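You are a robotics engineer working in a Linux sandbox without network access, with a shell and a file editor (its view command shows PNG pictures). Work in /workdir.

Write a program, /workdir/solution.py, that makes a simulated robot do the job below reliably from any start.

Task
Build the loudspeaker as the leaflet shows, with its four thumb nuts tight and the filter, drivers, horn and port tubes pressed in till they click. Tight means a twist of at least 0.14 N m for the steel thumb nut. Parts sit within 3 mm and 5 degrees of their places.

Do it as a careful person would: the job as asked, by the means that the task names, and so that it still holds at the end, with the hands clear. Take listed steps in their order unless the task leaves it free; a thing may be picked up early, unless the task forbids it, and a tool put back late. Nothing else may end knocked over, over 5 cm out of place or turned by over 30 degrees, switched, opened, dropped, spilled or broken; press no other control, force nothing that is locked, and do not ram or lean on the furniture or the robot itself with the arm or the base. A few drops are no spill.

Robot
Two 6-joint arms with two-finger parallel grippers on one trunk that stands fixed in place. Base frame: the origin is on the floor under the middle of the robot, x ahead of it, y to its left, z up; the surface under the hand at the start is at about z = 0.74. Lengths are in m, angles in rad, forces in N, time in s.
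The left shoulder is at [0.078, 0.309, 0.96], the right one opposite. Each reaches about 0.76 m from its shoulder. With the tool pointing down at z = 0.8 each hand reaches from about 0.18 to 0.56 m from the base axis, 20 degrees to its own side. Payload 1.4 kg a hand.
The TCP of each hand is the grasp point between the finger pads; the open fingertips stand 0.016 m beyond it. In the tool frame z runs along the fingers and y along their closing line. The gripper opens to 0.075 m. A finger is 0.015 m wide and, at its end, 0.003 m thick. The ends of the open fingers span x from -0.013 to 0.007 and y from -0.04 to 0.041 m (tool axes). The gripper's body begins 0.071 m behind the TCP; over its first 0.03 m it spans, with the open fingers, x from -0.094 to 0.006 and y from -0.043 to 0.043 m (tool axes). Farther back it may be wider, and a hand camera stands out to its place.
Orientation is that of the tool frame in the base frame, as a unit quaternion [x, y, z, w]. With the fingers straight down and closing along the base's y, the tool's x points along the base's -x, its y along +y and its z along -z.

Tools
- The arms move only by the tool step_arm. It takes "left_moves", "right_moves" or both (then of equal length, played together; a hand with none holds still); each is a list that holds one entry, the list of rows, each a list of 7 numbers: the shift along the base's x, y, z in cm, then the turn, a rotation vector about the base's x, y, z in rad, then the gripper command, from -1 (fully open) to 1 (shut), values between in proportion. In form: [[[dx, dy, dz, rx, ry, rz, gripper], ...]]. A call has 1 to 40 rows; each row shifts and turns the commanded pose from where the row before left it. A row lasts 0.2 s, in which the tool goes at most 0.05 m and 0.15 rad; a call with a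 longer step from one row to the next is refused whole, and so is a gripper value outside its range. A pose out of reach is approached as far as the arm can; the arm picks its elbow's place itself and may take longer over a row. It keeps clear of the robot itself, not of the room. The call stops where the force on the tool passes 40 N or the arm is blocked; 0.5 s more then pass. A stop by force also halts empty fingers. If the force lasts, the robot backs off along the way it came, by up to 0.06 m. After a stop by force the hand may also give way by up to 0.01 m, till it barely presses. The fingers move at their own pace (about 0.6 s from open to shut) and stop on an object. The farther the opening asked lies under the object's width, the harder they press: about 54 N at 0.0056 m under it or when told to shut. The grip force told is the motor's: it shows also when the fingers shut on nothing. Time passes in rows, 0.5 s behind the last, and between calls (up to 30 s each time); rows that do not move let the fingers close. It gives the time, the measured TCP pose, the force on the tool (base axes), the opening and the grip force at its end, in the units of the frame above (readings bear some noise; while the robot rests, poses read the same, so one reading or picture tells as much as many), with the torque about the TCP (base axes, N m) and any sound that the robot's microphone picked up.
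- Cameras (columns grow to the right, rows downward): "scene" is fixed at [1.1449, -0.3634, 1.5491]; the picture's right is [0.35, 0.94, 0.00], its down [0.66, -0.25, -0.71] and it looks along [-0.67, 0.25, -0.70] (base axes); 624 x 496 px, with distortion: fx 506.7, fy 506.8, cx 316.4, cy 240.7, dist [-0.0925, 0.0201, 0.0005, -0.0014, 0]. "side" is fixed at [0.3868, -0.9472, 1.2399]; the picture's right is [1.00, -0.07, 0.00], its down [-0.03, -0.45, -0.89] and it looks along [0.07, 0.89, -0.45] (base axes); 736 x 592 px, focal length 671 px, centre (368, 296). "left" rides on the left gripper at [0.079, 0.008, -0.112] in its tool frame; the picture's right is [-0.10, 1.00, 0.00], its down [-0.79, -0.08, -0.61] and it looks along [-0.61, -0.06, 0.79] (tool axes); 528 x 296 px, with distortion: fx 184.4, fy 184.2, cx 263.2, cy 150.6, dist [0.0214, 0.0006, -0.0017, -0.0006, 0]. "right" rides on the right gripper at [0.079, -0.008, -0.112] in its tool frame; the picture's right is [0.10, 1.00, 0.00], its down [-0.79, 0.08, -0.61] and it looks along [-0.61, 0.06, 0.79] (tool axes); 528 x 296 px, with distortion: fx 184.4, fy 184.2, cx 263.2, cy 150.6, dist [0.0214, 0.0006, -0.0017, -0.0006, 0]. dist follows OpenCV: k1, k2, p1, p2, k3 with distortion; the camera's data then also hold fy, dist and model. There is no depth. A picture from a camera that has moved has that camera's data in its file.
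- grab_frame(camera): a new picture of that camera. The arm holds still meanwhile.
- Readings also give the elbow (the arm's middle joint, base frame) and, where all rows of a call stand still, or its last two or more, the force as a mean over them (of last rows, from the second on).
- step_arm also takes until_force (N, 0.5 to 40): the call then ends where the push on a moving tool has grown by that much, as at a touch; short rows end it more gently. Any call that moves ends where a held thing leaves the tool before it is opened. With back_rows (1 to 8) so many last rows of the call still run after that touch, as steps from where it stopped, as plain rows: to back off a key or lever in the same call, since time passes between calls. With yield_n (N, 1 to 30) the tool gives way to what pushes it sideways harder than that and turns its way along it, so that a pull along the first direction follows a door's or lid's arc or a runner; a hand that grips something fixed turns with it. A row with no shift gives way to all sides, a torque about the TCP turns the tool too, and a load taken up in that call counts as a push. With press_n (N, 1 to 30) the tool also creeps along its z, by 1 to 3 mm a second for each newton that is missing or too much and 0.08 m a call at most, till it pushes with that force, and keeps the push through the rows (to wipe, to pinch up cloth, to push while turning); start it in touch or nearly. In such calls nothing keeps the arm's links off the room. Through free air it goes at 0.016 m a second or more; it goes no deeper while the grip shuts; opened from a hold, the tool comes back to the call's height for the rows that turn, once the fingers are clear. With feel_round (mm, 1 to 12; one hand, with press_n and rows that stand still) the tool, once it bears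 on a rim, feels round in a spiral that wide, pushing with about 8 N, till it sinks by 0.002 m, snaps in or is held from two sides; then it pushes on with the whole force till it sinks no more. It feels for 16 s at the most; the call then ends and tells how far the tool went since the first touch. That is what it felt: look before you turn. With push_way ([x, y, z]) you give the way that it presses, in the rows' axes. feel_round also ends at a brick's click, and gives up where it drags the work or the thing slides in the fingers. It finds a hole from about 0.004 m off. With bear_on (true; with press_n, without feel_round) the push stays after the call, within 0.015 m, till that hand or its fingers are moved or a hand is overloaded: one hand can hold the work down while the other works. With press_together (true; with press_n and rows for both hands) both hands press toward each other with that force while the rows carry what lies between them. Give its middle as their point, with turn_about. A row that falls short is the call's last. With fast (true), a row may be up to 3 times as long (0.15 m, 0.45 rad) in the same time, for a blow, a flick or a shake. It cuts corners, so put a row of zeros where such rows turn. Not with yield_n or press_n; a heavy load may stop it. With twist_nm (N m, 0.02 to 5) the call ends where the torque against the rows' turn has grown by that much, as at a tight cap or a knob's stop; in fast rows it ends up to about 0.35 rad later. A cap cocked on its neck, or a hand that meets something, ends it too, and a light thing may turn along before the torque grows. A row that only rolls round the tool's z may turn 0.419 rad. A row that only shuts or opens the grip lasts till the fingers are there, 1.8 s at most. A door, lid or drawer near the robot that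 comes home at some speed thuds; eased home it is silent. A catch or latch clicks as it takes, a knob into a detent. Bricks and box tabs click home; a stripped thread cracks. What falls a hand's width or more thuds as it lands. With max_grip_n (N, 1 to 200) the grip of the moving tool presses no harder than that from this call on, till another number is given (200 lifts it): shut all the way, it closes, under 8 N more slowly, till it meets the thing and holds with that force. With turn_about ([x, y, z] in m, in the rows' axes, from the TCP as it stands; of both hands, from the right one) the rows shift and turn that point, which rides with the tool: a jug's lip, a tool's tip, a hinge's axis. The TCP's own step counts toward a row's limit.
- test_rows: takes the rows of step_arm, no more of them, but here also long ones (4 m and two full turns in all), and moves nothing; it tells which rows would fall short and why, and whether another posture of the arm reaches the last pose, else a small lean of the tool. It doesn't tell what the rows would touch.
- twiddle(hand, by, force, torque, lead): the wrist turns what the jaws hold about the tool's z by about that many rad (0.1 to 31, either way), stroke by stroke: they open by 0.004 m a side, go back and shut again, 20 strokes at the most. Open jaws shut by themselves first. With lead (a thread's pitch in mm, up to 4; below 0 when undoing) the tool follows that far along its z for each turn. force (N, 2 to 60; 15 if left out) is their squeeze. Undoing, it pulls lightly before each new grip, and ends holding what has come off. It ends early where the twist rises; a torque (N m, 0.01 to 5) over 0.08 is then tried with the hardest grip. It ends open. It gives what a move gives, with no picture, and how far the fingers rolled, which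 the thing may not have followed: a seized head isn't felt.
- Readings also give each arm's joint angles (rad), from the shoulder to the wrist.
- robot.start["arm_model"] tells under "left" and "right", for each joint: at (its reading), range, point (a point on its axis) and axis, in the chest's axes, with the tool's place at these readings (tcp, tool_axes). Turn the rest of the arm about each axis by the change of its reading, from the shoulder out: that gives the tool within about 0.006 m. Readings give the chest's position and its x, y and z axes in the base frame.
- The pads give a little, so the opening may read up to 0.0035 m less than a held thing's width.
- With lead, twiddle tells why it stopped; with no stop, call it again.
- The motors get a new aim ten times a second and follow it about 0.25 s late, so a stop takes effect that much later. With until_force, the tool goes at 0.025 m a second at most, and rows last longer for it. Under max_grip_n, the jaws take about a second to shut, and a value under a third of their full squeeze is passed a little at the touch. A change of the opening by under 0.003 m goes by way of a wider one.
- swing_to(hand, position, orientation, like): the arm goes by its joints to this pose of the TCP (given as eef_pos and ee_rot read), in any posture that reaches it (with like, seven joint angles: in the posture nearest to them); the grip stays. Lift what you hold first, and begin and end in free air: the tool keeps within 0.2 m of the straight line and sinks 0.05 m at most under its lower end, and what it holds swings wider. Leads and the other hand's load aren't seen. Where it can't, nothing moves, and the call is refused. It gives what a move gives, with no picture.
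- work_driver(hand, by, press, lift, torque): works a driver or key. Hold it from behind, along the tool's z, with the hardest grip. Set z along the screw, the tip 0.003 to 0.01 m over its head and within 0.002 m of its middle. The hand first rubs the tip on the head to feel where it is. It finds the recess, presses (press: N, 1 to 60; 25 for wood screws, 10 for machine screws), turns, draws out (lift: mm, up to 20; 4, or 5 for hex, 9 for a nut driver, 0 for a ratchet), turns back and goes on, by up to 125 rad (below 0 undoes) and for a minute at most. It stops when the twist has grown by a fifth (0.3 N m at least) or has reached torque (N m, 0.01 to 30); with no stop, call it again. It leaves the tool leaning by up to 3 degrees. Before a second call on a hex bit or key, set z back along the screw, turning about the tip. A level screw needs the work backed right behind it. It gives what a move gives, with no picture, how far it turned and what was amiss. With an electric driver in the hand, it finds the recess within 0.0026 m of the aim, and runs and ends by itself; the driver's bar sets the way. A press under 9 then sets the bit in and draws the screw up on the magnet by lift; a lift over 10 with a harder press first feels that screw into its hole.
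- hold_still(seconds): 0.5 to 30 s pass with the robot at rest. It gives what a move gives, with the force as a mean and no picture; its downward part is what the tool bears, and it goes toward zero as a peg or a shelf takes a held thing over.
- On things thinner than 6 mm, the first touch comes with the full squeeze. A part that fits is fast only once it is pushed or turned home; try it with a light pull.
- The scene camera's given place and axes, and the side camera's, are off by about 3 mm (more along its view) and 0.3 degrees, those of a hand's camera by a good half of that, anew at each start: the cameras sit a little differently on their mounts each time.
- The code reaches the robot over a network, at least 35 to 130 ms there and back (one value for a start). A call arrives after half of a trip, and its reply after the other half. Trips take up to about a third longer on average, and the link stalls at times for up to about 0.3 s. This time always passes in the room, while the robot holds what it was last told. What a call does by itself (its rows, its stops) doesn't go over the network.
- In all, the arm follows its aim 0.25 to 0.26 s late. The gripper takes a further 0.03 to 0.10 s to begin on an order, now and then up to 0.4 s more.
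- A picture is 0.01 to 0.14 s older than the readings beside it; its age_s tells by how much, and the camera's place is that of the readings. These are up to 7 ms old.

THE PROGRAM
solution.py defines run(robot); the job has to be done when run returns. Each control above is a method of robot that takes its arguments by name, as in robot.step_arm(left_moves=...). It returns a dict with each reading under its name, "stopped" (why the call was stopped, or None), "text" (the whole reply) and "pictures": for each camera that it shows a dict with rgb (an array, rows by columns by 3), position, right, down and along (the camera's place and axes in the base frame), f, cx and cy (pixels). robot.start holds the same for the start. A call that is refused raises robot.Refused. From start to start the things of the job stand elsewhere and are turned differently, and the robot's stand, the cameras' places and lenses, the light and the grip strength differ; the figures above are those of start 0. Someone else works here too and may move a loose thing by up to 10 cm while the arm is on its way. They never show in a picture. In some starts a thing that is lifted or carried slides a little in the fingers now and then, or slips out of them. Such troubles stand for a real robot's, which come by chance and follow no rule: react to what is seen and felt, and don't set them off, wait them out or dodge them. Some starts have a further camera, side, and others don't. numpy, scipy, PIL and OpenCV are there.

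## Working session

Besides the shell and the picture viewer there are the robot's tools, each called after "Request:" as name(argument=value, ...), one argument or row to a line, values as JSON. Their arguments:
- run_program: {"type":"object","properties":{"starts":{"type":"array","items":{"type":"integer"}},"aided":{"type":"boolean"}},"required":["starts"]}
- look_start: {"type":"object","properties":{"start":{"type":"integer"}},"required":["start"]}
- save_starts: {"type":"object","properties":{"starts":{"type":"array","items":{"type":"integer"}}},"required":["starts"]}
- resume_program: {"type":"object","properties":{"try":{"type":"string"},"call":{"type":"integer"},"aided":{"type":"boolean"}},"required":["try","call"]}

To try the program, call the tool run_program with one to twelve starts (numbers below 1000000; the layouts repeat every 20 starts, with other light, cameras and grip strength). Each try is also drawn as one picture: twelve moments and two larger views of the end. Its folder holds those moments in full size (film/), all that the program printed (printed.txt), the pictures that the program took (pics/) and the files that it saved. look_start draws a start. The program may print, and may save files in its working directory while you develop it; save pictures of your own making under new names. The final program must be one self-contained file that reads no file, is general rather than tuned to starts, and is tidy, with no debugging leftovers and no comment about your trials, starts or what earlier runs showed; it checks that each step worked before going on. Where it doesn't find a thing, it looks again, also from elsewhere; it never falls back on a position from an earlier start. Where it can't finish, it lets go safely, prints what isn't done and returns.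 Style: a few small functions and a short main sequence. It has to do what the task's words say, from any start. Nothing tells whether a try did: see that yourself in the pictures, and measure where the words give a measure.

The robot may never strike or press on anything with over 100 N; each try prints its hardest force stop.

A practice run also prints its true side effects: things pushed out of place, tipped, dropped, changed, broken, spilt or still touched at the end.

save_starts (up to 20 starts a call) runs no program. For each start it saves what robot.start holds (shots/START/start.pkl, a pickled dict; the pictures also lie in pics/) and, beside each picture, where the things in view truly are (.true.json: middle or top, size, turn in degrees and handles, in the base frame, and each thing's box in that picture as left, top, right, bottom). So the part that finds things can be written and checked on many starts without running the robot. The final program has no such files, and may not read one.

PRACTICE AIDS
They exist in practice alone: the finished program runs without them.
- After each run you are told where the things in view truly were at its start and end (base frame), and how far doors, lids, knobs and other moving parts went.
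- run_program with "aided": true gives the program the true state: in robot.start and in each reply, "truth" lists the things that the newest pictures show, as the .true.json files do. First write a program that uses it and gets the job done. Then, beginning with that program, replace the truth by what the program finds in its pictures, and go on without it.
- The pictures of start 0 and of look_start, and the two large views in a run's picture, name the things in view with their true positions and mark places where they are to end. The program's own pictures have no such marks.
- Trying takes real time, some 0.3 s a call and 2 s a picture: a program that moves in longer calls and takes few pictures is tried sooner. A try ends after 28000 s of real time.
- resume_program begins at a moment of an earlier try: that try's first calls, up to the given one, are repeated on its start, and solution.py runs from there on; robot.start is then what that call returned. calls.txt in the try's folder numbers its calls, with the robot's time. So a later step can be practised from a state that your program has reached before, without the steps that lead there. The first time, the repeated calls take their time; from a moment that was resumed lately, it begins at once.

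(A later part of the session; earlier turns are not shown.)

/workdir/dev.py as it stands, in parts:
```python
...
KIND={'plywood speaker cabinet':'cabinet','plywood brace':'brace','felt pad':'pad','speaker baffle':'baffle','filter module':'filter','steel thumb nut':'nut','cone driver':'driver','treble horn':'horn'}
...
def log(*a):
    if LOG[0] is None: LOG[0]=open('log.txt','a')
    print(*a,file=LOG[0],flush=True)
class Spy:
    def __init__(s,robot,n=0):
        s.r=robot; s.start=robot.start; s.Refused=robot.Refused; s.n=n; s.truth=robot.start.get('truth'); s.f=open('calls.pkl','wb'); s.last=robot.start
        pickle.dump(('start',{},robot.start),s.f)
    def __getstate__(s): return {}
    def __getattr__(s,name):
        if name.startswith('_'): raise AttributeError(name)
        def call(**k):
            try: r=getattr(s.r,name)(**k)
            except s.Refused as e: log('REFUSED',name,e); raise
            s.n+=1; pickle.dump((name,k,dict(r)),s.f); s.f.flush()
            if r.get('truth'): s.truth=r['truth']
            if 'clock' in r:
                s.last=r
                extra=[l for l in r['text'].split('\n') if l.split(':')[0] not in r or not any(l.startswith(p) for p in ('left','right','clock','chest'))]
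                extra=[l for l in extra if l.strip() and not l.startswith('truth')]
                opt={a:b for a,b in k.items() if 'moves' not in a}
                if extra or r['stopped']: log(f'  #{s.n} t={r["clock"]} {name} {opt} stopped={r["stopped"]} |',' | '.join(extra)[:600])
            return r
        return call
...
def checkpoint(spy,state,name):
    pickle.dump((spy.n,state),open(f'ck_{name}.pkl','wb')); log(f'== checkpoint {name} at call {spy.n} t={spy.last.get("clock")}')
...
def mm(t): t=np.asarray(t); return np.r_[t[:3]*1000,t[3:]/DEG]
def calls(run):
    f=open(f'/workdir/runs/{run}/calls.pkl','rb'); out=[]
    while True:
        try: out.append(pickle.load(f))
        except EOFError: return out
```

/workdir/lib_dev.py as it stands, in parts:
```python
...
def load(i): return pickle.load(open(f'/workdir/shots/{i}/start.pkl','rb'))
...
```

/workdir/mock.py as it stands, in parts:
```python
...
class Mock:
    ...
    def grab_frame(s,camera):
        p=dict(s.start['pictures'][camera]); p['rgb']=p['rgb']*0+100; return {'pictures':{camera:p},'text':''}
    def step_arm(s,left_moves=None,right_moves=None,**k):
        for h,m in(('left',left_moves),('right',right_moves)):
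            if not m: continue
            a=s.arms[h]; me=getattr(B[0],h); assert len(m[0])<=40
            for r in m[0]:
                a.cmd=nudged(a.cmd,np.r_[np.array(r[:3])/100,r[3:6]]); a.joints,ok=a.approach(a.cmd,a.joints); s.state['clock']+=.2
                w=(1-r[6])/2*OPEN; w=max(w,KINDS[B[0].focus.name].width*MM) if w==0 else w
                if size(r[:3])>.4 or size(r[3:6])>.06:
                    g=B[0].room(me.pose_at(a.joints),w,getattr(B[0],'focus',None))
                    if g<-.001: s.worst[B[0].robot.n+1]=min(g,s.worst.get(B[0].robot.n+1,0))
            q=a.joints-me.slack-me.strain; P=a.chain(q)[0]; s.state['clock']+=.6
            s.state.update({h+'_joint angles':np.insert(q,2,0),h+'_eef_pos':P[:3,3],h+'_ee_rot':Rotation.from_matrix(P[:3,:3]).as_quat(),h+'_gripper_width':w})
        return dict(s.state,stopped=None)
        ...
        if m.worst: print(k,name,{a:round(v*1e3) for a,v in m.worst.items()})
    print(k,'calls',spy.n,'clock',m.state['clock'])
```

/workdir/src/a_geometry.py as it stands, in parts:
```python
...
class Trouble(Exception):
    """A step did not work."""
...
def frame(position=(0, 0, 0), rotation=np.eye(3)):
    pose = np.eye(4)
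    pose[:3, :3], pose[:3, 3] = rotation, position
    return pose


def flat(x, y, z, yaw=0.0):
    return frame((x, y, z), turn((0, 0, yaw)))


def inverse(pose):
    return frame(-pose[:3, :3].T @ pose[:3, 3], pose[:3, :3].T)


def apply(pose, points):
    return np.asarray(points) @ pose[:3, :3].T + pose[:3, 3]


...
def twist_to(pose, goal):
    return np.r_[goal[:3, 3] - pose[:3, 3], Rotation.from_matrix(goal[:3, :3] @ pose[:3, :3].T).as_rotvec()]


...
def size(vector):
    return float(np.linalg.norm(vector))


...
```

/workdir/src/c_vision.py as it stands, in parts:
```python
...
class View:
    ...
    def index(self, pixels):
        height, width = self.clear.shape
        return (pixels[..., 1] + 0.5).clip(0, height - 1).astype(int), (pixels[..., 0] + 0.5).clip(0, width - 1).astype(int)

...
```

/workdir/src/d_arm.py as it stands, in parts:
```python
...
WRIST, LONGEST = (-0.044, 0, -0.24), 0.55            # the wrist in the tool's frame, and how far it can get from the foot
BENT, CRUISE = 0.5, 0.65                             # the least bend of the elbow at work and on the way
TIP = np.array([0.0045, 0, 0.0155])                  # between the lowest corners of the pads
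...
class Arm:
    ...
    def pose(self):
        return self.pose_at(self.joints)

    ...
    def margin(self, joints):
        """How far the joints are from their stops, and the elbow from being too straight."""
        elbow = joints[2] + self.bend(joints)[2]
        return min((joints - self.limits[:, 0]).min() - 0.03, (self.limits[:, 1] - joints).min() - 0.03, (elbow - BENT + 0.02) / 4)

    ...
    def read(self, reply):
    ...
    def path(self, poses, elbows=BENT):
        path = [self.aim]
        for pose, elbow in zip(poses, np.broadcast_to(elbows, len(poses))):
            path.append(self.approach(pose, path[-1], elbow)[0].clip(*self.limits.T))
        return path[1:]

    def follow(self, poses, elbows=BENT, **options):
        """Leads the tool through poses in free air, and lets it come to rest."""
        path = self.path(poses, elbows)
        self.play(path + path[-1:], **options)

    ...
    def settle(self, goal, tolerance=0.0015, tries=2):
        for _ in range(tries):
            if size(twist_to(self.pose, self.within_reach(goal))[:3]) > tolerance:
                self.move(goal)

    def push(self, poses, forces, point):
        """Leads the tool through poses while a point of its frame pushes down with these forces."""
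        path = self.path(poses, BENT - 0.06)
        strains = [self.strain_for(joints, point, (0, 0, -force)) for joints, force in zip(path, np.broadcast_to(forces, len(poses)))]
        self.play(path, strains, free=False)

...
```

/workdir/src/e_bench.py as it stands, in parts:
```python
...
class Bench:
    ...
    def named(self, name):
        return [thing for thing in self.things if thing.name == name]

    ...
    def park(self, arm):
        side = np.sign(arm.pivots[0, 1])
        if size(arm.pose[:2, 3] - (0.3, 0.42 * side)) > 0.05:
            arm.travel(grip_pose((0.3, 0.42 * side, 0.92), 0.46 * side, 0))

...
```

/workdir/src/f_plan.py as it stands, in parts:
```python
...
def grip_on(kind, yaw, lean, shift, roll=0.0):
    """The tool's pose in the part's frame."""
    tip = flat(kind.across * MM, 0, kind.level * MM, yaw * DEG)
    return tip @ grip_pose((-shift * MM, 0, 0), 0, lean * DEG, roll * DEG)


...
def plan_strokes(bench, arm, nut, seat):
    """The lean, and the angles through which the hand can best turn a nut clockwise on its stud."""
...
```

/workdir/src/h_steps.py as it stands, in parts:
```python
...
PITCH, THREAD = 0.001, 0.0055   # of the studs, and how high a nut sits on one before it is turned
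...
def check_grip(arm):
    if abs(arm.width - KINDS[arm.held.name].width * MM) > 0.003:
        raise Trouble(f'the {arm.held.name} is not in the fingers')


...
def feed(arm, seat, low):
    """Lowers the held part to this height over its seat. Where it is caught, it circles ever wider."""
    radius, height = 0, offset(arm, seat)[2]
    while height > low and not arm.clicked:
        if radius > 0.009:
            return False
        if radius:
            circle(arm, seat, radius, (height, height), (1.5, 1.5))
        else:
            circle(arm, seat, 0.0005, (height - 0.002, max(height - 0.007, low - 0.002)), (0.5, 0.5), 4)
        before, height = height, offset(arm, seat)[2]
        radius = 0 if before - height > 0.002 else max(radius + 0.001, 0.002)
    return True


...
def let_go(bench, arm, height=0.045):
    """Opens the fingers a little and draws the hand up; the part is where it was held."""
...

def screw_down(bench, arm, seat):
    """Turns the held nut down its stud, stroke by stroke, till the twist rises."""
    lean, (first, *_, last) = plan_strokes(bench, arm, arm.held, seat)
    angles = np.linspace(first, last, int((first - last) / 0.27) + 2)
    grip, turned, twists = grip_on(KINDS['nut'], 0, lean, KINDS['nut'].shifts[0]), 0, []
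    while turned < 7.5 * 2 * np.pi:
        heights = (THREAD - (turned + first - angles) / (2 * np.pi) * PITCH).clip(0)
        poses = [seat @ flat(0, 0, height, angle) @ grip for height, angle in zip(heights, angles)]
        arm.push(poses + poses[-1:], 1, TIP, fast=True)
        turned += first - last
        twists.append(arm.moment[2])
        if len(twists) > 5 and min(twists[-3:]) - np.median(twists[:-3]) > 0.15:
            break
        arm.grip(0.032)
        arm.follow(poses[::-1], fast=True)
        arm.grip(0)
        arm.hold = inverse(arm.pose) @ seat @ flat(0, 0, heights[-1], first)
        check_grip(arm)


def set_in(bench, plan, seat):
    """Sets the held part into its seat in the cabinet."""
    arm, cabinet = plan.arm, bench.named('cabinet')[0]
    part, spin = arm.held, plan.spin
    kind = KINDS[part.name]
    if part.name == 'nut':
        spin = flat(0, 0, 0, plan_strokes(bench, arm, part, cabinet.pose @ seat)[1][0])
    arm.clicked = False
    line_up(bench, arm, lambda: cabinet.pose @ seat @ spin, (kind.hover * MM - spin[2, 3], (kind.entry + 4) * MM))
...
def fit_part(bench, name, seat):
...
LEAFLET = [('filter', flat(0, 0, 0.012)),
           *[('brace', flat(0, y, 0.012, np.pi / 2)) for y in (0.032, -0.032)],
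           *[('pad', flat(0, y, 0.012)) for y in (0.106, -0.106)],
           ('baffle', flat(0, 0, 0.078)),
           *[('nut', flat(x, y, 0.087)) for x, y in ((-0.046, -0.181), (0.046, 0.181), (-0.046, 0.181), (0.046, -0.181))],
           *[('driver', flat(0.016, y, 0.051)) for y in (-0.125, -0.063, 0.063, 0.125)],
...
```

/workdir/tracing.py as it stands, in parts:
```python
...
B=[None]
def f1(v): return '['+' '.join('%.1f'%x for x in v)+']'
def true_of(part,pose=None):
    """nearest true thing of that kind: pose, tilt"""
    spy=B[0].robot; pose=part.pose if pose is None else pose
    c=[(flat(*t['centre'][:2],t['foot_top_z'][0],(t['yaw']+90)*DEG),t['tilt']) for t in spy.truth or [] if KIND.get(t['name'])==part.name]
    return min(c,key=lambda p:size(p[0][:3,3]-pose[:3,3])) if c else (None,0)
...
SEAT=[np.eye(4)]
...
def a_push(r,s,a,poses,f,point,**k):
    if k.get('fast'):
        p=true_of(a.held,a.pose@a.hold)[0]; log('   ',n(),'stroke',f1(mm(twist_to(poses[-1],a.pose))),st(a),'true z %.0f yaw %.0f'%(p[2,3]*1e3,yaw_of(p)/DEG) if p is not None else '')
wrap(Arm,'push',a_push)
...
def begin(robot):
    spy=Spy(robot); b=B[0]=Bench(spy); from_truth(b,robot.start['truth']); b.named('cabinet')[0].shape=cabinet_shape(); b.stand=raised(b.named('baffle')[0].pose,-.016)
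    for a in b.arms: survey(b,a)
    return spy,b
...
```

```bash
cd /workdir; df -h . | tail -1; python - <<'E'
p='/workdir/src/d_arm.py'; s=open(p).read()
s=s.replace("BENT, CRUISE = 0.5, 0.65 ","BENT, CRUISE = 0.45, 0.65").replace("(elbow - BENT + 0.02) / 4)","(elbow - BENT + 0.01) / 5)").replace("BENT - 0.06","BENT - 0.03")
open(p,'w').write(s)
p='/workdir/src/h_steps.py'; s=open(p).read()
i=s.index('def screw_down('); j=s.index('def set_in(')
s=s[:i]+'''def centred(arm, stud):
    """The stud's place, corrected by the fingers that are closed on its nut."""
    across = arm.pose[:3, 1] * (1, 1, 0)
    return frame(across * 0.7 * (across @ (apply(arm.pose, TIP) - stud[:3, 3]))) @ stud


def screw_down(bench, arm, stud):
    """Turns the held nut down its stud, stroke by stroke, till the pads slip on it at their full squeeze."""
    kind = KINDS['nut']
    lean, (first, *_, last) = plan_strokes(bench, arm, arm.held, stud)
    angles = np.linspace(first, last, int((first - last) / 0.13) + 2)
    grip, twists = grip_on(kind, 0, lean, kind.shifts[0]), []

    def stroke():
        height = max(THREAD - len(twists) * 0.002, 0.001)
        return [stud @ flat(0, 0, height, angle) @ grip for angle in angles]

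    while True:
        turns = len(twists) * (first - last) / (2 * np.pi)
        arm.push(stroke() + stroke()[-1:], 1 if turns < 1.5 else 0, TIP)
        twists.append(arm.moment[2])
        if len(twists) > 4 and min(twists[-2:]) - np.median(twists[:-2]) > 0.14:
            return
        if turns > 11:
            raise Trouble('the nut does not get tight')
        stud = centred(arm, stud)
        arm.grip(0.037)
        arm.follow(stroke()[::-1])
        arm.settle(stroke()[0], 0.0025, 1)
        arm.grip(0)
        arm.hold = inverse(arm.pose) @ stud @ flat(0, 0, max(THREAD - turns * PITCH, 0), first)
        check_grip(arm)
        stud = centred(arm, stud)


'''+s[j:]
s=s.replace("if radius > 0.009:","if radius > 0.015:").replace("max(radius + 0.001, 0.002)","max(radius * 1.35, 0.002)")
open(p,'w').write(s)
p='/workdir/dev.py'; s=open(p).read()
s=s.replace("s.n+=1; pickle.dump((name,k,dict(r)),s.f)","s.n+=1; pickle.dump((name,k,packed(r)),s.f)")
s=s.replace("class Spy:","""def packed(r):
    r=dict(r); r['pictures']={c:dict(p,rgb=cv2.imencode('.jpg',p['rgb'],[cv2.IMWRITE_JPEG_QUALITY,98,cv2.IMWRITE_JPEG_SAMPLING_FACTOR,cv2.IMWRITE_JPEG_SAMPLING_FACTOR_444])[1]) for c,p in (r.get('pictures') or {}).items()}; return r
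def unpacked(c):
    for p in (c[2].get('pictures') or {}).values():
        if p['rgb'].ndim<3: p['rgb']=cv2.imdecode(p['rgb'],1)
    return c
class Spy:""").replace("out.append(pickle.load(f))","out.append(unpacked(pickle.load(f)))")
s=s.replace("if extra or r['stopped']: log(","if extra or r['stopped'] or 'out of reach' in r['text']: log(")
open(p,'w').write(s)
p='/workdir/tracing.py'; s=open(p).read()
s=s.replace("    if k.get('fast'):\n","    if point is TIP:\n").replace("'stroke',f1(mm(twist_to(poses[-1],a.pose))),","'stroke',f1(mm(twist_to(poses[-1],a.pose))),'stud',f1((inverse(SEAT[0])@inverse(B[0].named('cabinet')[0].pose)@poses[-1])[:3,:3]@TIP*0+(inverse(SEAT[0])@inverse(B[0].named('cabinet')[0].pose)@poses[-1]@np.r_[TIP,1])[:3]*1e3+(inverse(SEAT[0])@inverse(B[0].named('cabinet')[0].pose)@poses[-1])[:3,0]*[-3,-3,0]),")
open(p,'w').write(s)
E
cat > solution.py <<'E'
import sys,os; sys.path.insert(0,'/workdir')
from tracing import *
def run(robot):
    spy,b=begin(robot)
    for i in range(len(LEAFLET)):
        checkpoint(spy,b,str(i))
        for attempt in range(2):
            try: dev.fit_part(b,*LEAFLET[i]); break
            except Exception:
                log('FAIL',i,traceback.format_exc()[-400:])
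                for a in b.arms:
                    try:
                        if a.held:
                            p=a.held; dev.let_go(b,a,.06)
                    except Exception: log('FAIL2',traceback.format_exc()[-200:])
                spy.grab_frame(camera='scene')
                for t in b.things:
                    if t.name in KIND.values():
                        p,tilt=true_of(t)
                        if p is not None and size(p[:3,3]-t.pose[:3,3])>.003: log('   moved',t.name,f1(t.pose[:3,3]*1e3),f1(p[:3,3]*1e3),tilt); t.pose=p
                if LEAFLET[i][0]=='nut': break
        else:
            if i<6: return
    for a in b.arms: b.park(a)
E
sed -i "s/a.joints,ok=a.approach(a.cmd,a.joints)/a.joints,ok=a.approach(a.cmd,a.joints,.3); s.low=min(getattr(s,'low',9),a.joints[2])/; s/print(k,'calls',spy.n,'clock',m.state\['clock'\])/print(k,'calls',spy.n,'clock',m.state['clock'],'least elbow',m.low)/" mock.py
sed -i "s/^            s.state.update({h+'_joint angles'/            s.state[h+'_moment']=[0,0,.3 if B[0].robot.n%70>55 else 0]\n&/" mock.py
time python mock.py 10 19
```

```text
/dev/vda        252G  2.2G   80G   3% /
10 filter {22: -5, 23: -16, 24: -33, 25: -48, 26: -66, 27: -86, 28: -81}
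10 nut {142: -1, 146: -3}
10 nut {225: -3, 229: -4, 233: -4, 237: -4}
10 nut {297: -1, 301: -3}
10 nut {356: -4, 360: -4, 364: -4, 368: -4, 372: -4}
10 driver {426: -2, 427: -5, 428: -6, 429: -6, 430: -7, 431: -21, 432: -39, 433: -35}
10 driver {459: -4, 460: -5, 461: -5, 462: -7, 463: -7, 464: -24, 465: -19}
10 driver {481: -4, 482: -5, 483: -7, 484: -11, 485: -30, 486: -53, 487: -47}
10 driver {502: -4, 503: -5, 504: -7, 505: -7, 506: -11, 507: -32, 508: -26}
10 horn {533: -4, 534: -5, 535: -6, 536: -7, 537: -12, 538: -32, 539: -27}
10 port {565: -4, 566: -6, 567: -6, 568: -6, 569: -8, 570: -12, 571: -11}
10 port {587: -6, 588: -7, 589: -6, 590: -7, 591: -9, 592: -27, 593: -23}
10 calls 595 clock 1420.600000000124 least elbow 0.4365564783939687
19 filter {22: -6, 23: -19, 24: -36, 25: -52, 26: -71, 27: -91, 28: -86}
19 nut {146: -2}
19 nut {221: -3, 225: -4, 229: -4, 233: -4, 237: -4, 241: -4, 245: -4}
19 nut {301: -4, 305: -4}
19 nut {356: -3, 360: -4, 364: -4}
19 driver {427: -4, 428: -6, 429: -7, 430: -8, 431: -14, 432: -30, 433: -27}
19 driver {458: -4, 459: -5, 460: -6, 461: -7, 462: -9, 463: -21, 464: -15}
19 driver {480: -5, 481: -7, 482: -7, 483: -13, 484: -37, 485: -60, 486: -54}
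19 driver {501: -5, 502: -5, 503: -7, 504: -7, 505: -21, 506: -43, 507: -37}
19 horn {531: -5, 532: -5, 533: -6, 534: -7, 535: -18, 536: -40, 537: -35}
19 port {552: -1, 553: -5, 554: -6, 555: -8, 556: -33, 557: -60, 558: -86, 559: -80}
19 port {573: -1, 574: -6, 575: -5, 576: -6, 577: -7, 578: -8, 579: -26, 580: -20}
19 calls 582 clock 1373.4000000001179 least elbow 0.4462594905510362
real	1m17.414s
user	1m17.232s
sys	0m0.144s
```

Request:
run_program(
  starts=[20,22,24,26,28,29,30,31,33,35,37,39],
  aided=true,
)

```text
start 20: the program ran to its end; ended at 603 s after 311 calls; force stops 1, the hardest at 44 N; side effects: ff left on the floor; ff driver1 on the floor; ff driver2 on the floor; ff driver3 on the floor; ff driver4 on the floor; ff horn on the floor; picture: runs/016_start20/film.png
truly, at the start (base frame, m): plywood speaker cabinet middle [0.557, -0.08, 0.787], turned -94.0 degrees; plywood brace middle [0.623, -0.405, 0.78], turned -90.0 degrees; felt pad middle [0.563, -0.368, 0.758], turned -90.0 degrees; plywood brace middle [0.67, -0.405, 0.78], turned -90.0 degrees; felt pad middle [0.487, -0.368, 0.758], turned -90.0 degrees; speaker baffle middle [0.396, -0.081, 0.768], turned -91.0 degrees; filter module middle [0.525, -0.469, 0.761], turned -90.0 degrees; steel thumb nut middle [0.419, -0.333, 0.754], turned -90.0 degrees; steel thumb nut middle [0.419, -0.381, 0.754], turned -90.0 degrees; steel thumb nut middle [0.419, -0.429, 0.754], turned -90.0 degrees; steel thumb nut middle [0.419, -0.477, 0.754], turned -90.0 degrees; cone driver middle [0.45, 0.205, 0.77], turned -90.0 degrees; cone driver middle [0.45, 0.295, 0.77], turned -90.0 degrees; cone driver middle [0.545, 0.205, 0.77], turned -90.0 degrees; cone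 driver middle [0.545, 0.295, 0.77], turned -90.0 degrees; treble horn middle [0.645, 0.25, 0.77], turned -90.0 degrees
truly, at the end (base frame, m): plywood speaker cabinet middle [0.706, 0.32, 0.787], turned -138.0 degrees; plywood brace middle [0.729, 0.342, 0.784], turned -48.0 degrees; felt pad middle [0.622, 0.246, 0.762], turned 42.0 degrees; plywood brace middle [0.681, 0.299, 0.784], turned -48.0 degrees; felt pad middle [0.783, 0.39, 0.762], turned 42.0 degrees; speaker baffle middle [0.705, 0.319, 0.822], turned -138.0 degrees; filter module middle [0.706, 0.32, 0.765], turned -138.0 degrees; steel thumb nut middle [0.54, 0.234, 0.834], turned -6.0 degrees; steel thumb nut middle [0.421, -0.38, 0.754], turned -88.0 degrees; steel thumb nut middle [0.423, -0.428, 0.754], turned -88.0 degrees; steel thumb nut middle [0.424, -0.475, 0.754], turned -88.0 degrees; cone driver middle [0.472, 0.532, 0.022], turned 98.0 degrees; cone driver middle [0.54, 0.448, 0.023], turned -165.0 degrees; cone driver middle [0.594, 0.421, 0.022], turned 100.0 degrees; treble horn middle [0.708, 0.51, 0.021], turned -117.0 degrees; port tube middle [0.546, 0.365, 0.022], turned 106.0 degrees

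start 22: the program ran to its end; ended at 599 s after 313 calls; force stops 1, the hardest at 43 N; side effects: ff left tipped; ff left on the floor; ff driver1 on the floor; ff driver2 on the floor; ff driver3 on the floor; ff driver4 on the floor; picture: runs/016_start22/film.png
truly, at the start (base frame, m): plywood speaker cabinet middle [0.543, -0.075, 0.787], turned -94.0 degrees; plywood brace middle [0.623, -0.405, 0.78], turned -90.0 degrees; felt pad middle [0.563, -0.368, 0.758], turned -90.0 degrees; plywood brace middle [0.67, -0.405, 0.78], turned -90.0 degrees; felt pad middle [0.487, -0.368, 0.758], turned -90.0 degrees; speaker baffle middle [0.383, -0.08, 0.768], turned -90.0 degrees; filter module middle [0.525, -0.469, 0.761], turned -90.0 degrees; steel thumb nut middle [0.419, -0.333, 0.754], turned -90.0 degrees; steel thumb nut middle [0.419, -0.381, 0.754], turned -90.0 degrees; steel thumb nut middle [0.419, -0.429, 0.754], turned -90.0 degrees; steel thumb nut middle [0.419, -0.477, 0.754], turned -90.0 degrees; cone driver middle [0.45, 0.205, 0.77], turned -90.0 degrees; cone driver middle [0.45, 0.295, 0.77], turned -90.0 degrees; cone driver middle [0.545, 0.205, 0.77], turned -90.0 degrees; cone driver middle [0.545, 0.295, 0.77], turned -90.0 degrees; treble horn middle [0.645, 0.25, 0.77], turned -90.0 degrees
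truly, at the end (base frame, m): plywood speaker cabinet middle [0.68, 0.286, 0.787], turned -115.0 degrees; plywood brace middle [0.694, 0.316, 0.784], turned -25.0 degrees; felt pad middle [0.634, 0.191, 0.762], turned 64.0 degrees; plywood brace middle [0.666, 0.257, 0.784], turned -25.0 degrees; felt pad middle [0.731, 0.382, 0.762], turned 61.0 degrees; speaker baffle middle [0.68, 0.286, 0.822], turned -116.0 degrees; filter module middle [0.68, 0.286, 0.765], turned -115.0 degrees; steel thumb nut middle [0.561, 0.143, 0.834], turned 55.0 degrees; steel thumb nut middle [0.419, -0.381, 0.754], turned -90.0 degrees; steel thumb nut middle [0.42, -0.429, 0.754], turned -90.0 degrees; steel thumb nut middle [0.42, -0.477, 0.754], turned -90.0 degrees; cone driver middle [0.244, 0.793, 0.023], turned 141.0 degrees; cone driver middle [0.722, 0.497, 0.023], turned -70.0 degrees; cone driver middle [0.717, 0.639, 0.023], turned -144.0 degrees; cone driver middle [0.672, 0.55, 0.023], turned 163.0 degrees; treble horn middle [0.27, 0.402, 0.021], turned -83.0 degrees

start 24: the program ran to its end; ended at 632 s after 327 calls; force stops 1, the hardest at 41 N; side effects: ff left tipped; ff left on the floor; ff driver1 on the floor; ff driver2 on the floor; ff driver3 on the floor; ff driver4 on the floor; picture: runs/016_start24/film.png
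truly, at the start (base frame, m): plywood speaker cabinet middle [0.559, -0.07, 0.787], turned -85.0 degrees; plywood brace middle [0.623, -0.405, 0.78], turned -90.0 degrees; felt pad middle [0.563, -0.368, 0.758], turned -90.0 degrees; plywood brace middle [0.67, -0.405, 0.78], turned -90.0 degrees; felt pad middle [0.487, -0.368, 0.758], turned -90.0 degrees; speaker baffle middle [0.384, -0.089, 0.768], turned -89.0 degrees; filter module middle [0.525, -0.469, 0.761], turned -90.0 degrees; steel thumb nut middle [0.419, -0.333, 0.754], turned -90.0 degrees; steel thumb nut middle [0.419, -0.381, 0.754], turned -90.0 degrees; steel thumb nut middle [0.419, -0.429, 0.754], turned -90.0 degrees; steel thumb nut middle [0.419, -0.477, 0.754], turned -90.0 degrees; cone driver middle [0.45, 0.205, 0.77], turned -90.0 degrees; cone driver middle [0.45, 0.295, 0.77], turned -90.0 degrees; cone driver middle [0.545, 0.205, 0.77], turned -90.0 degrees; cone driver middle [0.545, 0.295, 0.77], turned -90.0 degrees; treble horn middle [0.645, 0.25, 0.77], turned -90.0 degrees
truly, at the end (base frame, m): plywood speaker cabinet middle [0.687, 0.332, 0.787], turned -115.0 degrees; plywood brace middle [0.7, 0.361, 0.784], turned -25.0 degrees; felt pad middle [0.641, 0.237, 0.762], turned 65.0 degrees; plywood brace middle [0.673, 0.303, 0.784], turned -25.0 degrees; felt pad middle [0.733, 0.43, 0.762], turned 65.0 degrees; speaker baffle middle [0.688, 0.332, 0.822], turned -115.0 degrees; filter module middle [0.687, 0.332, 0.765], turned -115.0 degrees; steel thumb nut middle [0.569, 0.187, 0.833], turned -114.0 degrees; steel thumb nut middle [0.418, -0.381, 0.754], turned -89.0 degrees; steel thumb nut middle [0.419, -0.429, 0.754], turned -90.0 degrees; steel thumb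 nut middle [0.419, -0.477, 0.754], turned -89.0 degrees; cone driver middle [0.516, 0.596, 0.022], turned 45.0 degrees; cone driver middle [0.411, 0.395, 0.022], turned 125.0 degrees; cone driver middle [0.537, 0.83, 0.023], turned 25.0 degrees; cone driver middle [0.575, 0.476, 0.022], turned 98.0 degrees; treble horn middle [0.586, 0.607, 0.021], turned 3.0 degrees

start 26: the program ran to its end; ended at 217 s after 134 calls; force stops 1, the hardest at 40 N; side effects: none; picture: runs/016_start26/film.png
truly, at the start (base frame, m): plywood speaker cabinet middle [0.553, -0.068, 0.787], turned -91.0 degrees; plywood brace middle [0.623, -0.405, 0.78], turned -90.0 degrees; felt pad middle [0.563, -0.368, 0.758], turned -90.0 degrees; plywood brace middle [0.67, -0.405, 0.78], turned -90.0 degrees; felt pad middle [0.487, -0.368, 0.758], turned -90.0 degrees; speaker baffle middle [0.384, -0.078, 0.768], turned -92.0 degrees; filter module middle [0.525, -0.469, 0.761], turned -90.0 degrees; steel thumb nut middle [0.419, -0.333, 0.754], turned -90.0 degrees; steel thumb nut middle [0.419, -0.381, 0.754], turned -90.0 degrees; steel thumb nut middle [0.419, -0.429, 0.754], turned -90.0 degrees; steel thumb nut middle [0.419, -0.477, 0.754], turned -90.0 degrees; cone driver middle [0.45, 0.205, 0.77], turned -90.0 degrees; cone driver middle [0.45, 0.295, 0.77], turned -90.0 degrees; cone driver middle [0.545, 0.205, 0.77], turned -90.0 degrees; cone driver middle [0.545, 0.295, 0.77], turned -90.0 degrees; treble horn middle [0.645, 0.25, 0.77], turned -90.0 degrees
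truly, at the end (base frame, m): plywood speaker cabinet middle [0.553, -0.068, 0.787], turned -91.0 degrees; plywood brace middle [0.554, -0.036, 0.784], turned -1.0 degrees; felt pad middle [0.563, -0.367, 0.758], turned -90.0 degrees; plywood brace middle [0.553, -0.101, 0.784], turned -1.0 degrees; felt pad middle [0.553, 0.036, 0.762], turned 90.0 degrees; speaker baffle middle [0.384, -0.078, 0.768], turned -92.0 degrees; filter module middle [0.553, -0.068, 0.765], turned -91.0 degrees; steel thumb nut middle [0.419, -0.333, 0.754], turned -90.0 degrees; steel thumb nut middle [0.419, -0.381, 0.754], turned -90.0 degrees; steel thumb nut middle [0.42, -0.429, 0.754], turned -90.0 degrees; steel thumb nut middle [0.42, -0.477, 0.754], turned -90.0 degrees; cone driver middle [0.45, 0.205, 0.77], turned -90.0 degrees; cone driver middle [0.45, 0.295, 0.77], turned -90.0 degrees; cone driver middle [0.545, 0.205, 0.77], turned -90.0 degrees; cone driver middle [0.545, 0.295, 0.77], turned -90.0 degrees; treble horn middle [0.645, 0.25, 0.77], turned -90.0 degrees

start 28: the program ran to its end; ended at 575 s after 299 calls; force stops 0; side effects: ff left tipped; ff cabinet on the floor; ff left on the floor; ff pad1 on the floor; ff baffle on the floor; ff nut1 on the floor; picture: runs/016_start28/film.png
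truly, at the start (base frame, m): plywood speaker cabinet middle [0.542, -0.073, 0.787], turned -90.0 degrees; plywood brace middle [0.623, -0.405, 0.78], turned -90.0 degrees; felt pad middle [0.563, -0.368, 0.758], turned -90.0 degrees; plywood brace middle [0.67, -0.405, 0.78], turned -90.0 degrees; felt pad middle [0.487, -0.368, 0.758], turned -90.0 degrees; speaker baffle middle [0.39, -0.077, 0.768], turned -89.0 degrees; filter module middle [0.525, -0.469, 0.761], turned -90.0 degrees; steel thumb nut middle [0.419, -0.333, 0.754], turned -90.0 degrees; steel thumb nut middle [0.419, -0.381, 0.754], turned -90.0 degrees; steel thumb nut middle [0.419, -0.429, 0.754], turned -90.0 degrees; steel thumb nut middle [0.419, -0.477, 0.754], turned -90.0 degrees; cone driver middle [0.45, 0.205, 0.77], turned -90.0 degrees; cone driver middle [0.45, 0.295, 0.77], turned -90.0 degrees; cone driver middle [0.545, 0.205, 0.77], turned -90.0 degrees; cone driver middle [0.545, 0.295, 0.77], turned -90.0 degrees; treble horn middle [0.645, 0.25, 0.77], turned -90.0 degrees
truly, at the end (base frame, m): plywood speaker cabinet middle [0.638, 0.572, 0.09], turned 86.0 degrees; plywood brace middle [0.636, 0.541, 0.097], turned -3.0 degrees; felt pad middle [0.65, 0.676, 0.051], turned -89.0 degrees; plywood brace middle [0.64, 0.604, 0.086], turned -3.0 degrees; felt pad middle [0.63, 0.478, 0.086], turned -85.0 degrees; speaker baffle middle [0.642, 0.565, 0.056], turned 86.0 degrees; filter module middle [0.636, 0.576, 0.112], turned 86.0 degrees; steel thumb nut middle [0.61, 0.744, 0.009], turned -11.0 degrees; steel thumb nut middle [0.419, -0.381, 0.754], turned -90.0 degrees; steel thumb nut middle [0.419, -0.429, 0.754], turned -90.0 degrees; steel thumb nut middle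 [0.419, -0.477, 0.754], turned -90.0 degrees; cone driver middle [0.439, 1.05, 0.023], turned -72.0 degrees; cone driver middle [0.441, 0.648, 0.023], turned -25.0 degrees; cone driver middle [0.601, 0.515, 0.022], turned -73.0 degrees; cone driver middle [0.638, 0.474, 0.022], turned 26.0 degrees; treble horn middle [0.699, 0.57, 0.022], turned -144.0 degrees

start 29: the program ran to its end; ended at 600 s after 317 calls; force stops 1, the hardest at 40 N; side effects: ff cabinet on the floor; ff left on the floor; ff filter on the floor; ff brace1 on the floor; ff pad1 on the floor; ff brace2 on the floor; picture: runs/016_start29/film.png
truly, at the start (base frame, m): plywood speaker cabinet middle [0.55, -0.08, 0.787], turned -90.0 degrees; plywood brace middle [0.623, -0.405, 0.78], turned -90.0 degrees; felt pad middle [0.563, -0.368, 0.758], turned -90.0 degrees; plywood brace middle [0.67, -0.405, 0.78], turned -90.0 degrees; felt pad middle [0.487, -0.368, 0.758], turned -90.0 degrees; speaker baffle middle [0.383, -0.08, 0.768], turned -90.0 degrees; filter module middle [0.525, -0.469, 0.761], turned -90.0 degrees; steel thumb nut middle [0.419, -0.333, 0.754], turned -90.0 degrees; steel thumb nut middle [0.419, -0.381, 0.754], turned -90.0 degrees; steel thumb nut middle [0.419, -0.429, 0.754], turned -90.0 degrees; steel thumb nut middle [0.419, -0.477, 0.754], turned -90.0 degrees; cone driver middle [0.45, 0.205, 0.77], turned -90.0 degrees; cone driver middle [0.45, 0.295, 0.77], turned -90.0 degrees; cone driver middle [0.545, 0.205, 0.77], turned -90.0 degrees; cone driver middle [0.545, 0.295, 0.77], turned -90.0 degrees; treble horn middle [0.645, 0.25, 0.77], turned -90.0 degrees
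truly, at the end (base frame, m): plywood speaker cabinet middle [0.63, 0.642, 0.058], turned 78.0 degrees; plywood brace middle [0.624, 0.611, 0.06], turned -12.0 degrees; felt pad middle [0.67, 0.742, 0.032], turned -106.0 degrees; plywood brace middle [0.637, 0.674, 0.06], turned -12.0 degrees; felt pad middle [0.619, 0.526, 0.033], turned -111.0 degrees; speaker baffle middle [0.621, 0.644, 0.024], turned 78.0 degrees; filter module middle [0.65, 0.652, 0.04], turned 168.0 degrees; steel thumb nut middle [0.613, 0.831, 0.026], turned 9.0 degrees; steel thumb nut middle [0.419, -0.381, 0.754], turned -90.0 degrees; steel thumb nut middle [0.42, -0.429, 0.754], turned -90.0 degrees; steel thumb nut middle [0.42, -0.477, 0.754], turned -90.0 degrees; cone driver middle [0.469, 0.384, 0.022], turned -86.0 degrees; cone driver middle [0.661, 0.928, 0.023], turned -25.0 degrees; cone driver middle [0.293, 1.087, 0.023], turned -35.0 degrees; cone driver middle [0.484, 0.506, 0.023], turned 171.0 degrees; treble horn middle [0.502, 0.735, 0.022], turned 57.0 degrees

start 30: the program ran to its end; ended at 137 s after 93 calls; force stops 0; side effects: none; picture: runs/016_start30/film.png
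truly, at the start (base frame, m): plywood speaker cabinet middle [0.562, -0.083, 0.787], turned -82.0 degrees; plywood brace middle [0.618, -0.405, 0.78], turned -91.0 degrees; felt pad middle [0.559, -0.367, 0.758], turned -91.0 degrees; plywood brace middle [0.665, -0.405, 0.78], turned -91.0 degrees; felt pad middle [0.483, -0.366, 0.758], turned -91.0 degrees; speaker baffle middle [0.383, -0.08, 0.768], turned -90.0 degrees; filter module middle [0.52, -0.468, 0.761], turned -91.0 degrees; steel thumb nut middle [0.415, -0.33, 0.754], turned -91.0 degrees; steel thumb nut middle [0.415, -0.378, 0.754], turned -91.0 degrees; steel thumb nut middle [0.414, -0.426, 0.754], turned -91.0 degrees; steel thumb nut middle [0.414, -0.474, 0.754], turned -91.0 degrees; cone driver middle [0.467, 0.191, 0.77], turned -87.0 degrees; cone driver middle [0.463, 0.281, 0.77], turned -87.0 degrees; cone driver middle [0.562, 0.196, 0.77], turned -87.0 degrees; cone driver middle [0.558, 0.286, 0.77], turned -87.0 degrees; treble horn middle [0.66, 0.245, 0.77], turned -87.0 degrees
truly, at the end (base frame, m): plywood speaker cabinet middle [0.562, -0.084, 0.787], turned -82.0 degrees; plywood brace middle [0.557, -0.052, 0.784], turned 8.0 degrees; felt pad middle [0.559, -0.367, 0.758], turned -91.0 degrees; plywood brace middle [0.666, -0.405, 0.78], turned -91.0 degrees; felt pad middle [0.483, -0.366, 0.758], turned -91.0 degrees; speaker baffle middle [0.383, -0.08, 0.768], turned -90.0 degrees; filter module middle [0.562, -0.084, 0.765], turned -82.0 degrees; steel thumb nut middle [0.415, -0.33, 0.754], turned -91.0 degrees; steel thumb nut middle [0.415, -0.378, 0.754], turned -91.0 degrees; steel thumb nut middle [0.414, -0.426, 0.754], turned -91.0 degrees; steel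 thumb nut middle [0.414, -0.474, 0.754], turned -91.0 degrees; cone driver middle [0.467, 0.191, 0.77], turned -87.0 degrees; cone driver middle [0.463, 0.281, 0.77], turned -87.0 degrees; cone driver middle [0.562, 0.196, 0.77], turned -87.0 degrees; cone driver middle [0.558, 0.286, 0.77], turned -87.0 degrees; treble horn middle [0.66, 0.245, 0.77], turned -87.0 degrees

start 31: the simulator could not run this start; take another

start 33: the simulator could not run this start; take another

start 35: the simulator could not run this start; take another

start 37: the program ran to its end; ended at 625 s after 313 calls; force stops 1, the hardest at 42 N; side effects: ff left tipped; ff left on the floor; ff driver1 on the floor; ff driver2 on the floor; ff driver3 on the floor; ff driver4 on the floor; picture: runs/016_start37/film.png
truly, at the start (base frame, m): plywood speaker cabinet middle [0.553, -0.077, 0.787], turned -92.0 degrees; plywood brace middle [0.623, -0.405, 0.78], turned -90.0 degrees; felt pad middle [0.563, -0.368, 0.758], turned -90.0 degrees; plywood brace middle [0.67, -0.405, 0.78], turned -90.0 degrees; felt pad middle [0.487, -0.368, 0.758], turned -90.0 degrees; speaker baffle middle [0.381, -0.076, 0.768], turned -90.0 degrees; filter module middle [0.525, -0.469, 0.761], turned -90.0 degrees; steel thumb nut middle [0.419, -0.333, 0.754], turned -90.0 degrees; steel thumb nut middle [0.419, -0.381, 0.754], turned -90.0 degrees; steel thumb nut middle [0.419, -0.429, 0.754], turned -90.0 degrees; steel thumb nut middle [0.419, -0.477, 0.754], turned -90.0 degrees; cone driver middle [0.45, 0.205, 0.77], turned -90.0 degrees; cone driver middle [0.45, 0.295, 0.77], turned -90.0 degrees; cone driver middle [0.545, 0.205,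 0.77], turned -90.0 degrees; cone driver middle [0.545, 0.295, 0.77], turned -90.0 degrees; treble horn middle [0.645, 0.25, 0.77], turned -90.0 degrees
truly, at the end (base frame, m): plywood speaker cabinet middle [0.706, 0.351, 0.787], turned -113.0 degrees; plywood brace middle [0.718, 0.381, 0.784], turned -23.0 degrees; felt pad middle [0.668, 0.254, 0.762], turned 67.0 degrees; plywood brace middle [0.694, 0.322, 0.784], turned -23.0 degrees; felt pad middle [0.749, 0.451, 0.762], turned 67.0 degrees; speaker baffle middle [0.707, 0.352, 0.822], turned -113.0 degrees; filter module middle [0.706, 0.352, 0.766], turned -113.0 degrees; steel thumb nut middle [0.594, 0.202, 0.833], turned -48.0 degrees; steel thumb nut middle [0.419, -0.381, 0.754], turned -90.0 degrees; steel thumb nut middle [0.419, -0.429, 0.754], turned -90.0 degrees; steel thumb nut middle [0.419, -0.477, 0.754], turned -90.0 degrees; cone driver middle [0.391, 0.337, 0.022], turned -132.0 degrees; cone driver middle [0.591, 0.894, 0.022], turned -45.0 degrees; cone driver middle [0.342, 0.354, 0.023], turned -179.0 degrees; cone driver middle [0.55, 0.418, 0.023], turned 128.0 degrees; treble horn middle [0.645, 0.542, 0.021], turned -47.0 degrees

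start 39: the program ran to its end; ended at 668 s after 353 calls; force stops 3, the hardest at 42 N; side effects: ff left tipped; ff left on the floor; ff driver1 on the floor; ff driver2 on the floor; ff driver3 on the floor; ff driver4 on the floor; picture: runs/016_start39/film.png
truly, at the start (base frame, m): plywood speaker cabinet middle [0.563, -0.069, 0.787], turned -95.0 degrees; plywood brace middle [0.623, -0.405, 0.78], turned -90.0 degrees; felt pad middle [0.563, -0.368, 0.758], turned -90.0 degrees; plywood brace middle [0.67, -0.405, 0.78], turned -90.0 degrees; felt pad middle [0.487, -0.368, 0.758], turned -90.0 degrees; speaker baffle middle [0.383, -0.08, 0.768], turned -90.0 degrees; filter module middle [0.525, -0.469, 0.761], turned -90.0 degrees; steel thumb nut middle [0.419, -0.333, 0.754], turned -90.0 degrees; steel thumb nut middle [0.419, -0.381, 0.754], turned -90.0 degrees; steel thumb nut middle [0.419, -0.429, 0.754], turned -90.0 degrees; steel thumb nut middle [0.419, -0.477, 0.754], turned -90.0 degrees; cone driver middle [0.45, 0.205, 0.77], turned -90.0 degrees; cone driver middle [0.45, 0.295, 0.77], turned -90.0 degrees; cone driver middle [0.545, 0.205, 0.77], turned -90.0 degrees; cone driver middle [0.545, 0.295, 0.77], turned -90.0 degrees; treble horn middle [0.645, 0.25, 0.77], turned -90.0 degrees
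truly, at the end (base frame, m): plywood speaker cabinet middle [0.739, 0.248, 0.787], turned -135.0 degrees; plywood brace middle [0.761, 0.272, 0.784], turned -45.0 degrees; felt pad middle [0.664, 0.173, 0.762], turned 45.0 degrees; plywood brace middle [0.716, 0.226, 0.784], turned -45.0 degrees; felt pad middle [0.811, 0.33, 0.762], turned 44.0 degrees; speaker baffle middle [0.739, 0.248, 0.822], turned -135.0 degrees; filter module middle [0.739, 0.248, 0.765], turned -135.0 degrees; steel thumb nut middle [0.579, 0.152, 0.834], turned 68.0 degrees; steel thumb nut middle [0.419, -0.381, 0.754], turned -90.0 degrees; steel thumb nut middle [0.419, -0.429, 0.754], turned -90.0 degrees; steel thumb nut middle [0.419, -0.477, 0.754], turned -90.0 degrees; cone driver middle [0.463, 0.842, 0.023], turned -98.0 degrees; cone driver middle [0.461, 0.434, 0.022], turned 72.0 degrees; cone driver middle [0.573, 0.513, 0.022], turned 90.0 degrees; cone driver middle [0.549, 0.402, 0.023], turned -59.0 degrees; treble horn middle [0.79, 0.419, 0.021], turned -169.0 degrees
```

```bash
cd /workdir; grep -n "stroke\|FAIL\|stopped=\|Trouble" runs/016_start20/log.txt | cut -c1-170 | head -50
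```

```text
17:  #29 t=48.3 step_arm {} stopped=None | heard: snap
51:FAIL 2 y", line 204, in fit_part
60:    raise Trouble(f'the {arm.held.name} is not in the fingers')
61:dev.Trouble: the brace is not in the fingers
148:    #199 stroke [-1.3 2.6 0.6 0.4 0.8 0.5] stud [-0.0 0.1 9.0] w20.8 F[-3.4 -0.9 0.2] Mz0.01 true z 832 yaw -83
149:    #203 stroke [-0.6 3.3 -0.1 1.1 0.4 0.2] stud [-0.8 -0.1 7.0] w20.6 F[-11.1 -0.3 0.5] Mz0.07 true z 832 yaw 97
150:    #207 stroke [-0.5 4.8 0.0 1.3 0.8 0.7] stud [-0.9 -0.1 5.0] w20.7 F[-4.8 1.2 0.5] Mz0.03 true z 831 yaw -82
151:    #211 stroke [-0.5 4.9 0.3 1.2 0.4 0.7] stud [-0.9 -0.1 4.5] w20.8 F[-3.9 1.7 0.0] Mz0.03 true z 831 yaw 99
152:    #215 stroke [-0.4 5.2 -0.7 1.4 0.6 0.5] stud [-1.0 -0.1 4.5] w21.0 F[-0.4 1.9 -0.2] Mz-0.02 true z 830 yaw -80
153:    #219 stroke [-0.5 4.1 -0.3 1.3 0.7 0.4] stud [-0.9 -0.1 4.5] w20.6 F[-4.7 1.6 0.1] Mz0.02 true z 830 yaw 101
154:    #223 stroke [-0.6 5.2 0.2 1.3 0.3 0.4] stud [-0.9 -0.1 4.5] w20.8 F[-3.1 0.6 0.7] Mz0.03 true z 829 yaw -78
155:    #227 stroke [-0.6 4.4 -0.3 1.5 0.8 0.2] stud [-0.9 -0.1 4.5] w20.9 F[-4.1 1.0 -0.7] Mz0.05 true z 829 yaw 103
156:    #231 stroke [-0.2 4.2 0.2 1.2 0.1 0.3] stud [-0.8 -0.1 4.5] w20.5 F[7.4 1.5 2.0] Mz0.03 true z 828 yaw -76
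157:    #235 stroke [-0.6 4.6 -0.9 1.3 0.3 0.3] stud [-0.6 -0.1 4.5] w20.6 F[2.2 2.0 0.7] Mz0.03 true z 828 yaw 106
158:    #239 stroke [-0.7 4.8 -0.5 1.6 0.8 0.2] stud [-0.8 -0.1 4.5] w20.7 F[-3.1 1.5 1.0] Mz0.01 true z 827 yaw -72
159:    #243 stroke [-0.5 4.7 -0.4 1.5 0.8 0.3] stud [-0.9 -0.1 4.5] w20.5 F[-6.3 0.0 0.3] Mz0.05 true z 827 yaw 109
160:    #247 stroke [-0.8 2.8 -0.3 0.4 0.8 2.6] stud [-0.9 -0.1 4.5] w20.9 F[-7.4 -0.6 -0.9] Mz0.38 true z 827 yaw 46
161:  #248 t=510.2 step_arm {'max_grip_n': 200} stopped=None | 
162:FAIL 6    arm.grip(0.037)
168:    raise Trouble(f"the {self.side} arm was stopped: {reply['stopped'] or 'out of reach'}")
169:dev.Trouble: the right arm was stopped: out of reach
179:  #260 t=528.2 step_arm {} stopped=None | heard: thud, thud, thud, thud
182:  #263 t=531.2 step_arm {} stopped=stopped in row 2 (right hand): the force on the tool passed its limit at 44 N (the readings are from after the stop); the commanded
183:FAIL 7 ], **options)
186:    raise Trouble(f"the {self.side} arm was stopped: {reply['stopped'] or 'out of reach'}")
187:dev.Trouble: the right arm was stopped: stopped in row 2 (right hand): the force on the tool passed its limit at 44 N (the readings are from after the stop); the comm
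189:  #264 t=532.5 step_arm {'max_grip_n': 200} stopped=None | stops so far: 1, the hardest at 44 N
190:  #265 t=534.4 step_arm {} stopped=None | stops so far: 1, the hardest at 44 N
200:  #267 t=539.5 step_arm {} stopped=None | stops so far: 1, the hardest at 44 N
201:  #268 t=544.4 step_arm {} stopped=None | stops so far: 1, the hardest at 44 N
203:  #270 t=546.2 step_arm {} stopped=None | stops so far: 1, the hardest at 44 N
205:  #272 t=547.5 step_arm {} stopped=None | stops so far: 1, the hardest at 44 N
206:  #273 t=548.5 step_arm {} stopped=None | stops so far: 1, the hardest at 44 N
207:  #274 t=549.5 step_arm {'max_grip_n': 200} stopped=None | stops so far: 1, the hardest at 44 N
208:  #275 t=551.4 step_arm {} stopped=None | stops so far: 1, the hardest at 44 N
210:  #276 t=558.7 step_arm {} stopped=None | stops so far: 1, the hardest at 44 N
213:  #278 t=560.2 step_arm {} stopped=None | stops so far: 1, the hardest at 44 N
216:  #280 t=561.9 step_arm {} stopped=None | stops so far: 1, the hardest at 44 N
217:  #281 t=562.9 step_arm {} stopped=None | stops so far: 1, the hardest at 44 N
219:  #282 t=567.7 step_arm {} stopped=None | stops so far: 1, the hardest at 44 N
220:FAIL 8 ^^^^^^^^^^^^
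227:    raise Trouble(f"the {self.side} arm was stopped: {reply['stopped'] or 'out of reach'}")
228:dev.Trouble: the left arm was stopped: out of reach
230:  #283 t=568.7 step_arm {'max_grip_n': 200} stopped=None | stops so far: 1, the hardest at 44 N
231:  #284 t=570.8 step_arm {} stopped=None | stops so far: 1, the hardest at 44 N
236:  #286 t=574.7 step_arm {} stopped=None | stops so far: 1, the hardest at 44 N
238:  #288 t=576.6 step_arm {} stopped=None | stops so far: 1, the hardest at 44 N
240:  #290 t=577.9 step_arm {} stopped=None | stops so far: 1, the hardest at 44 N
241:  #291 t=578.9 step_arm {} stopped=None | stops so far: 1, the hardest at 44 N
242:  #292 t=579.9 step_arm {'max_grip_n': 200} stopped=None | stops so far: 1, the hardest at 44 N
```

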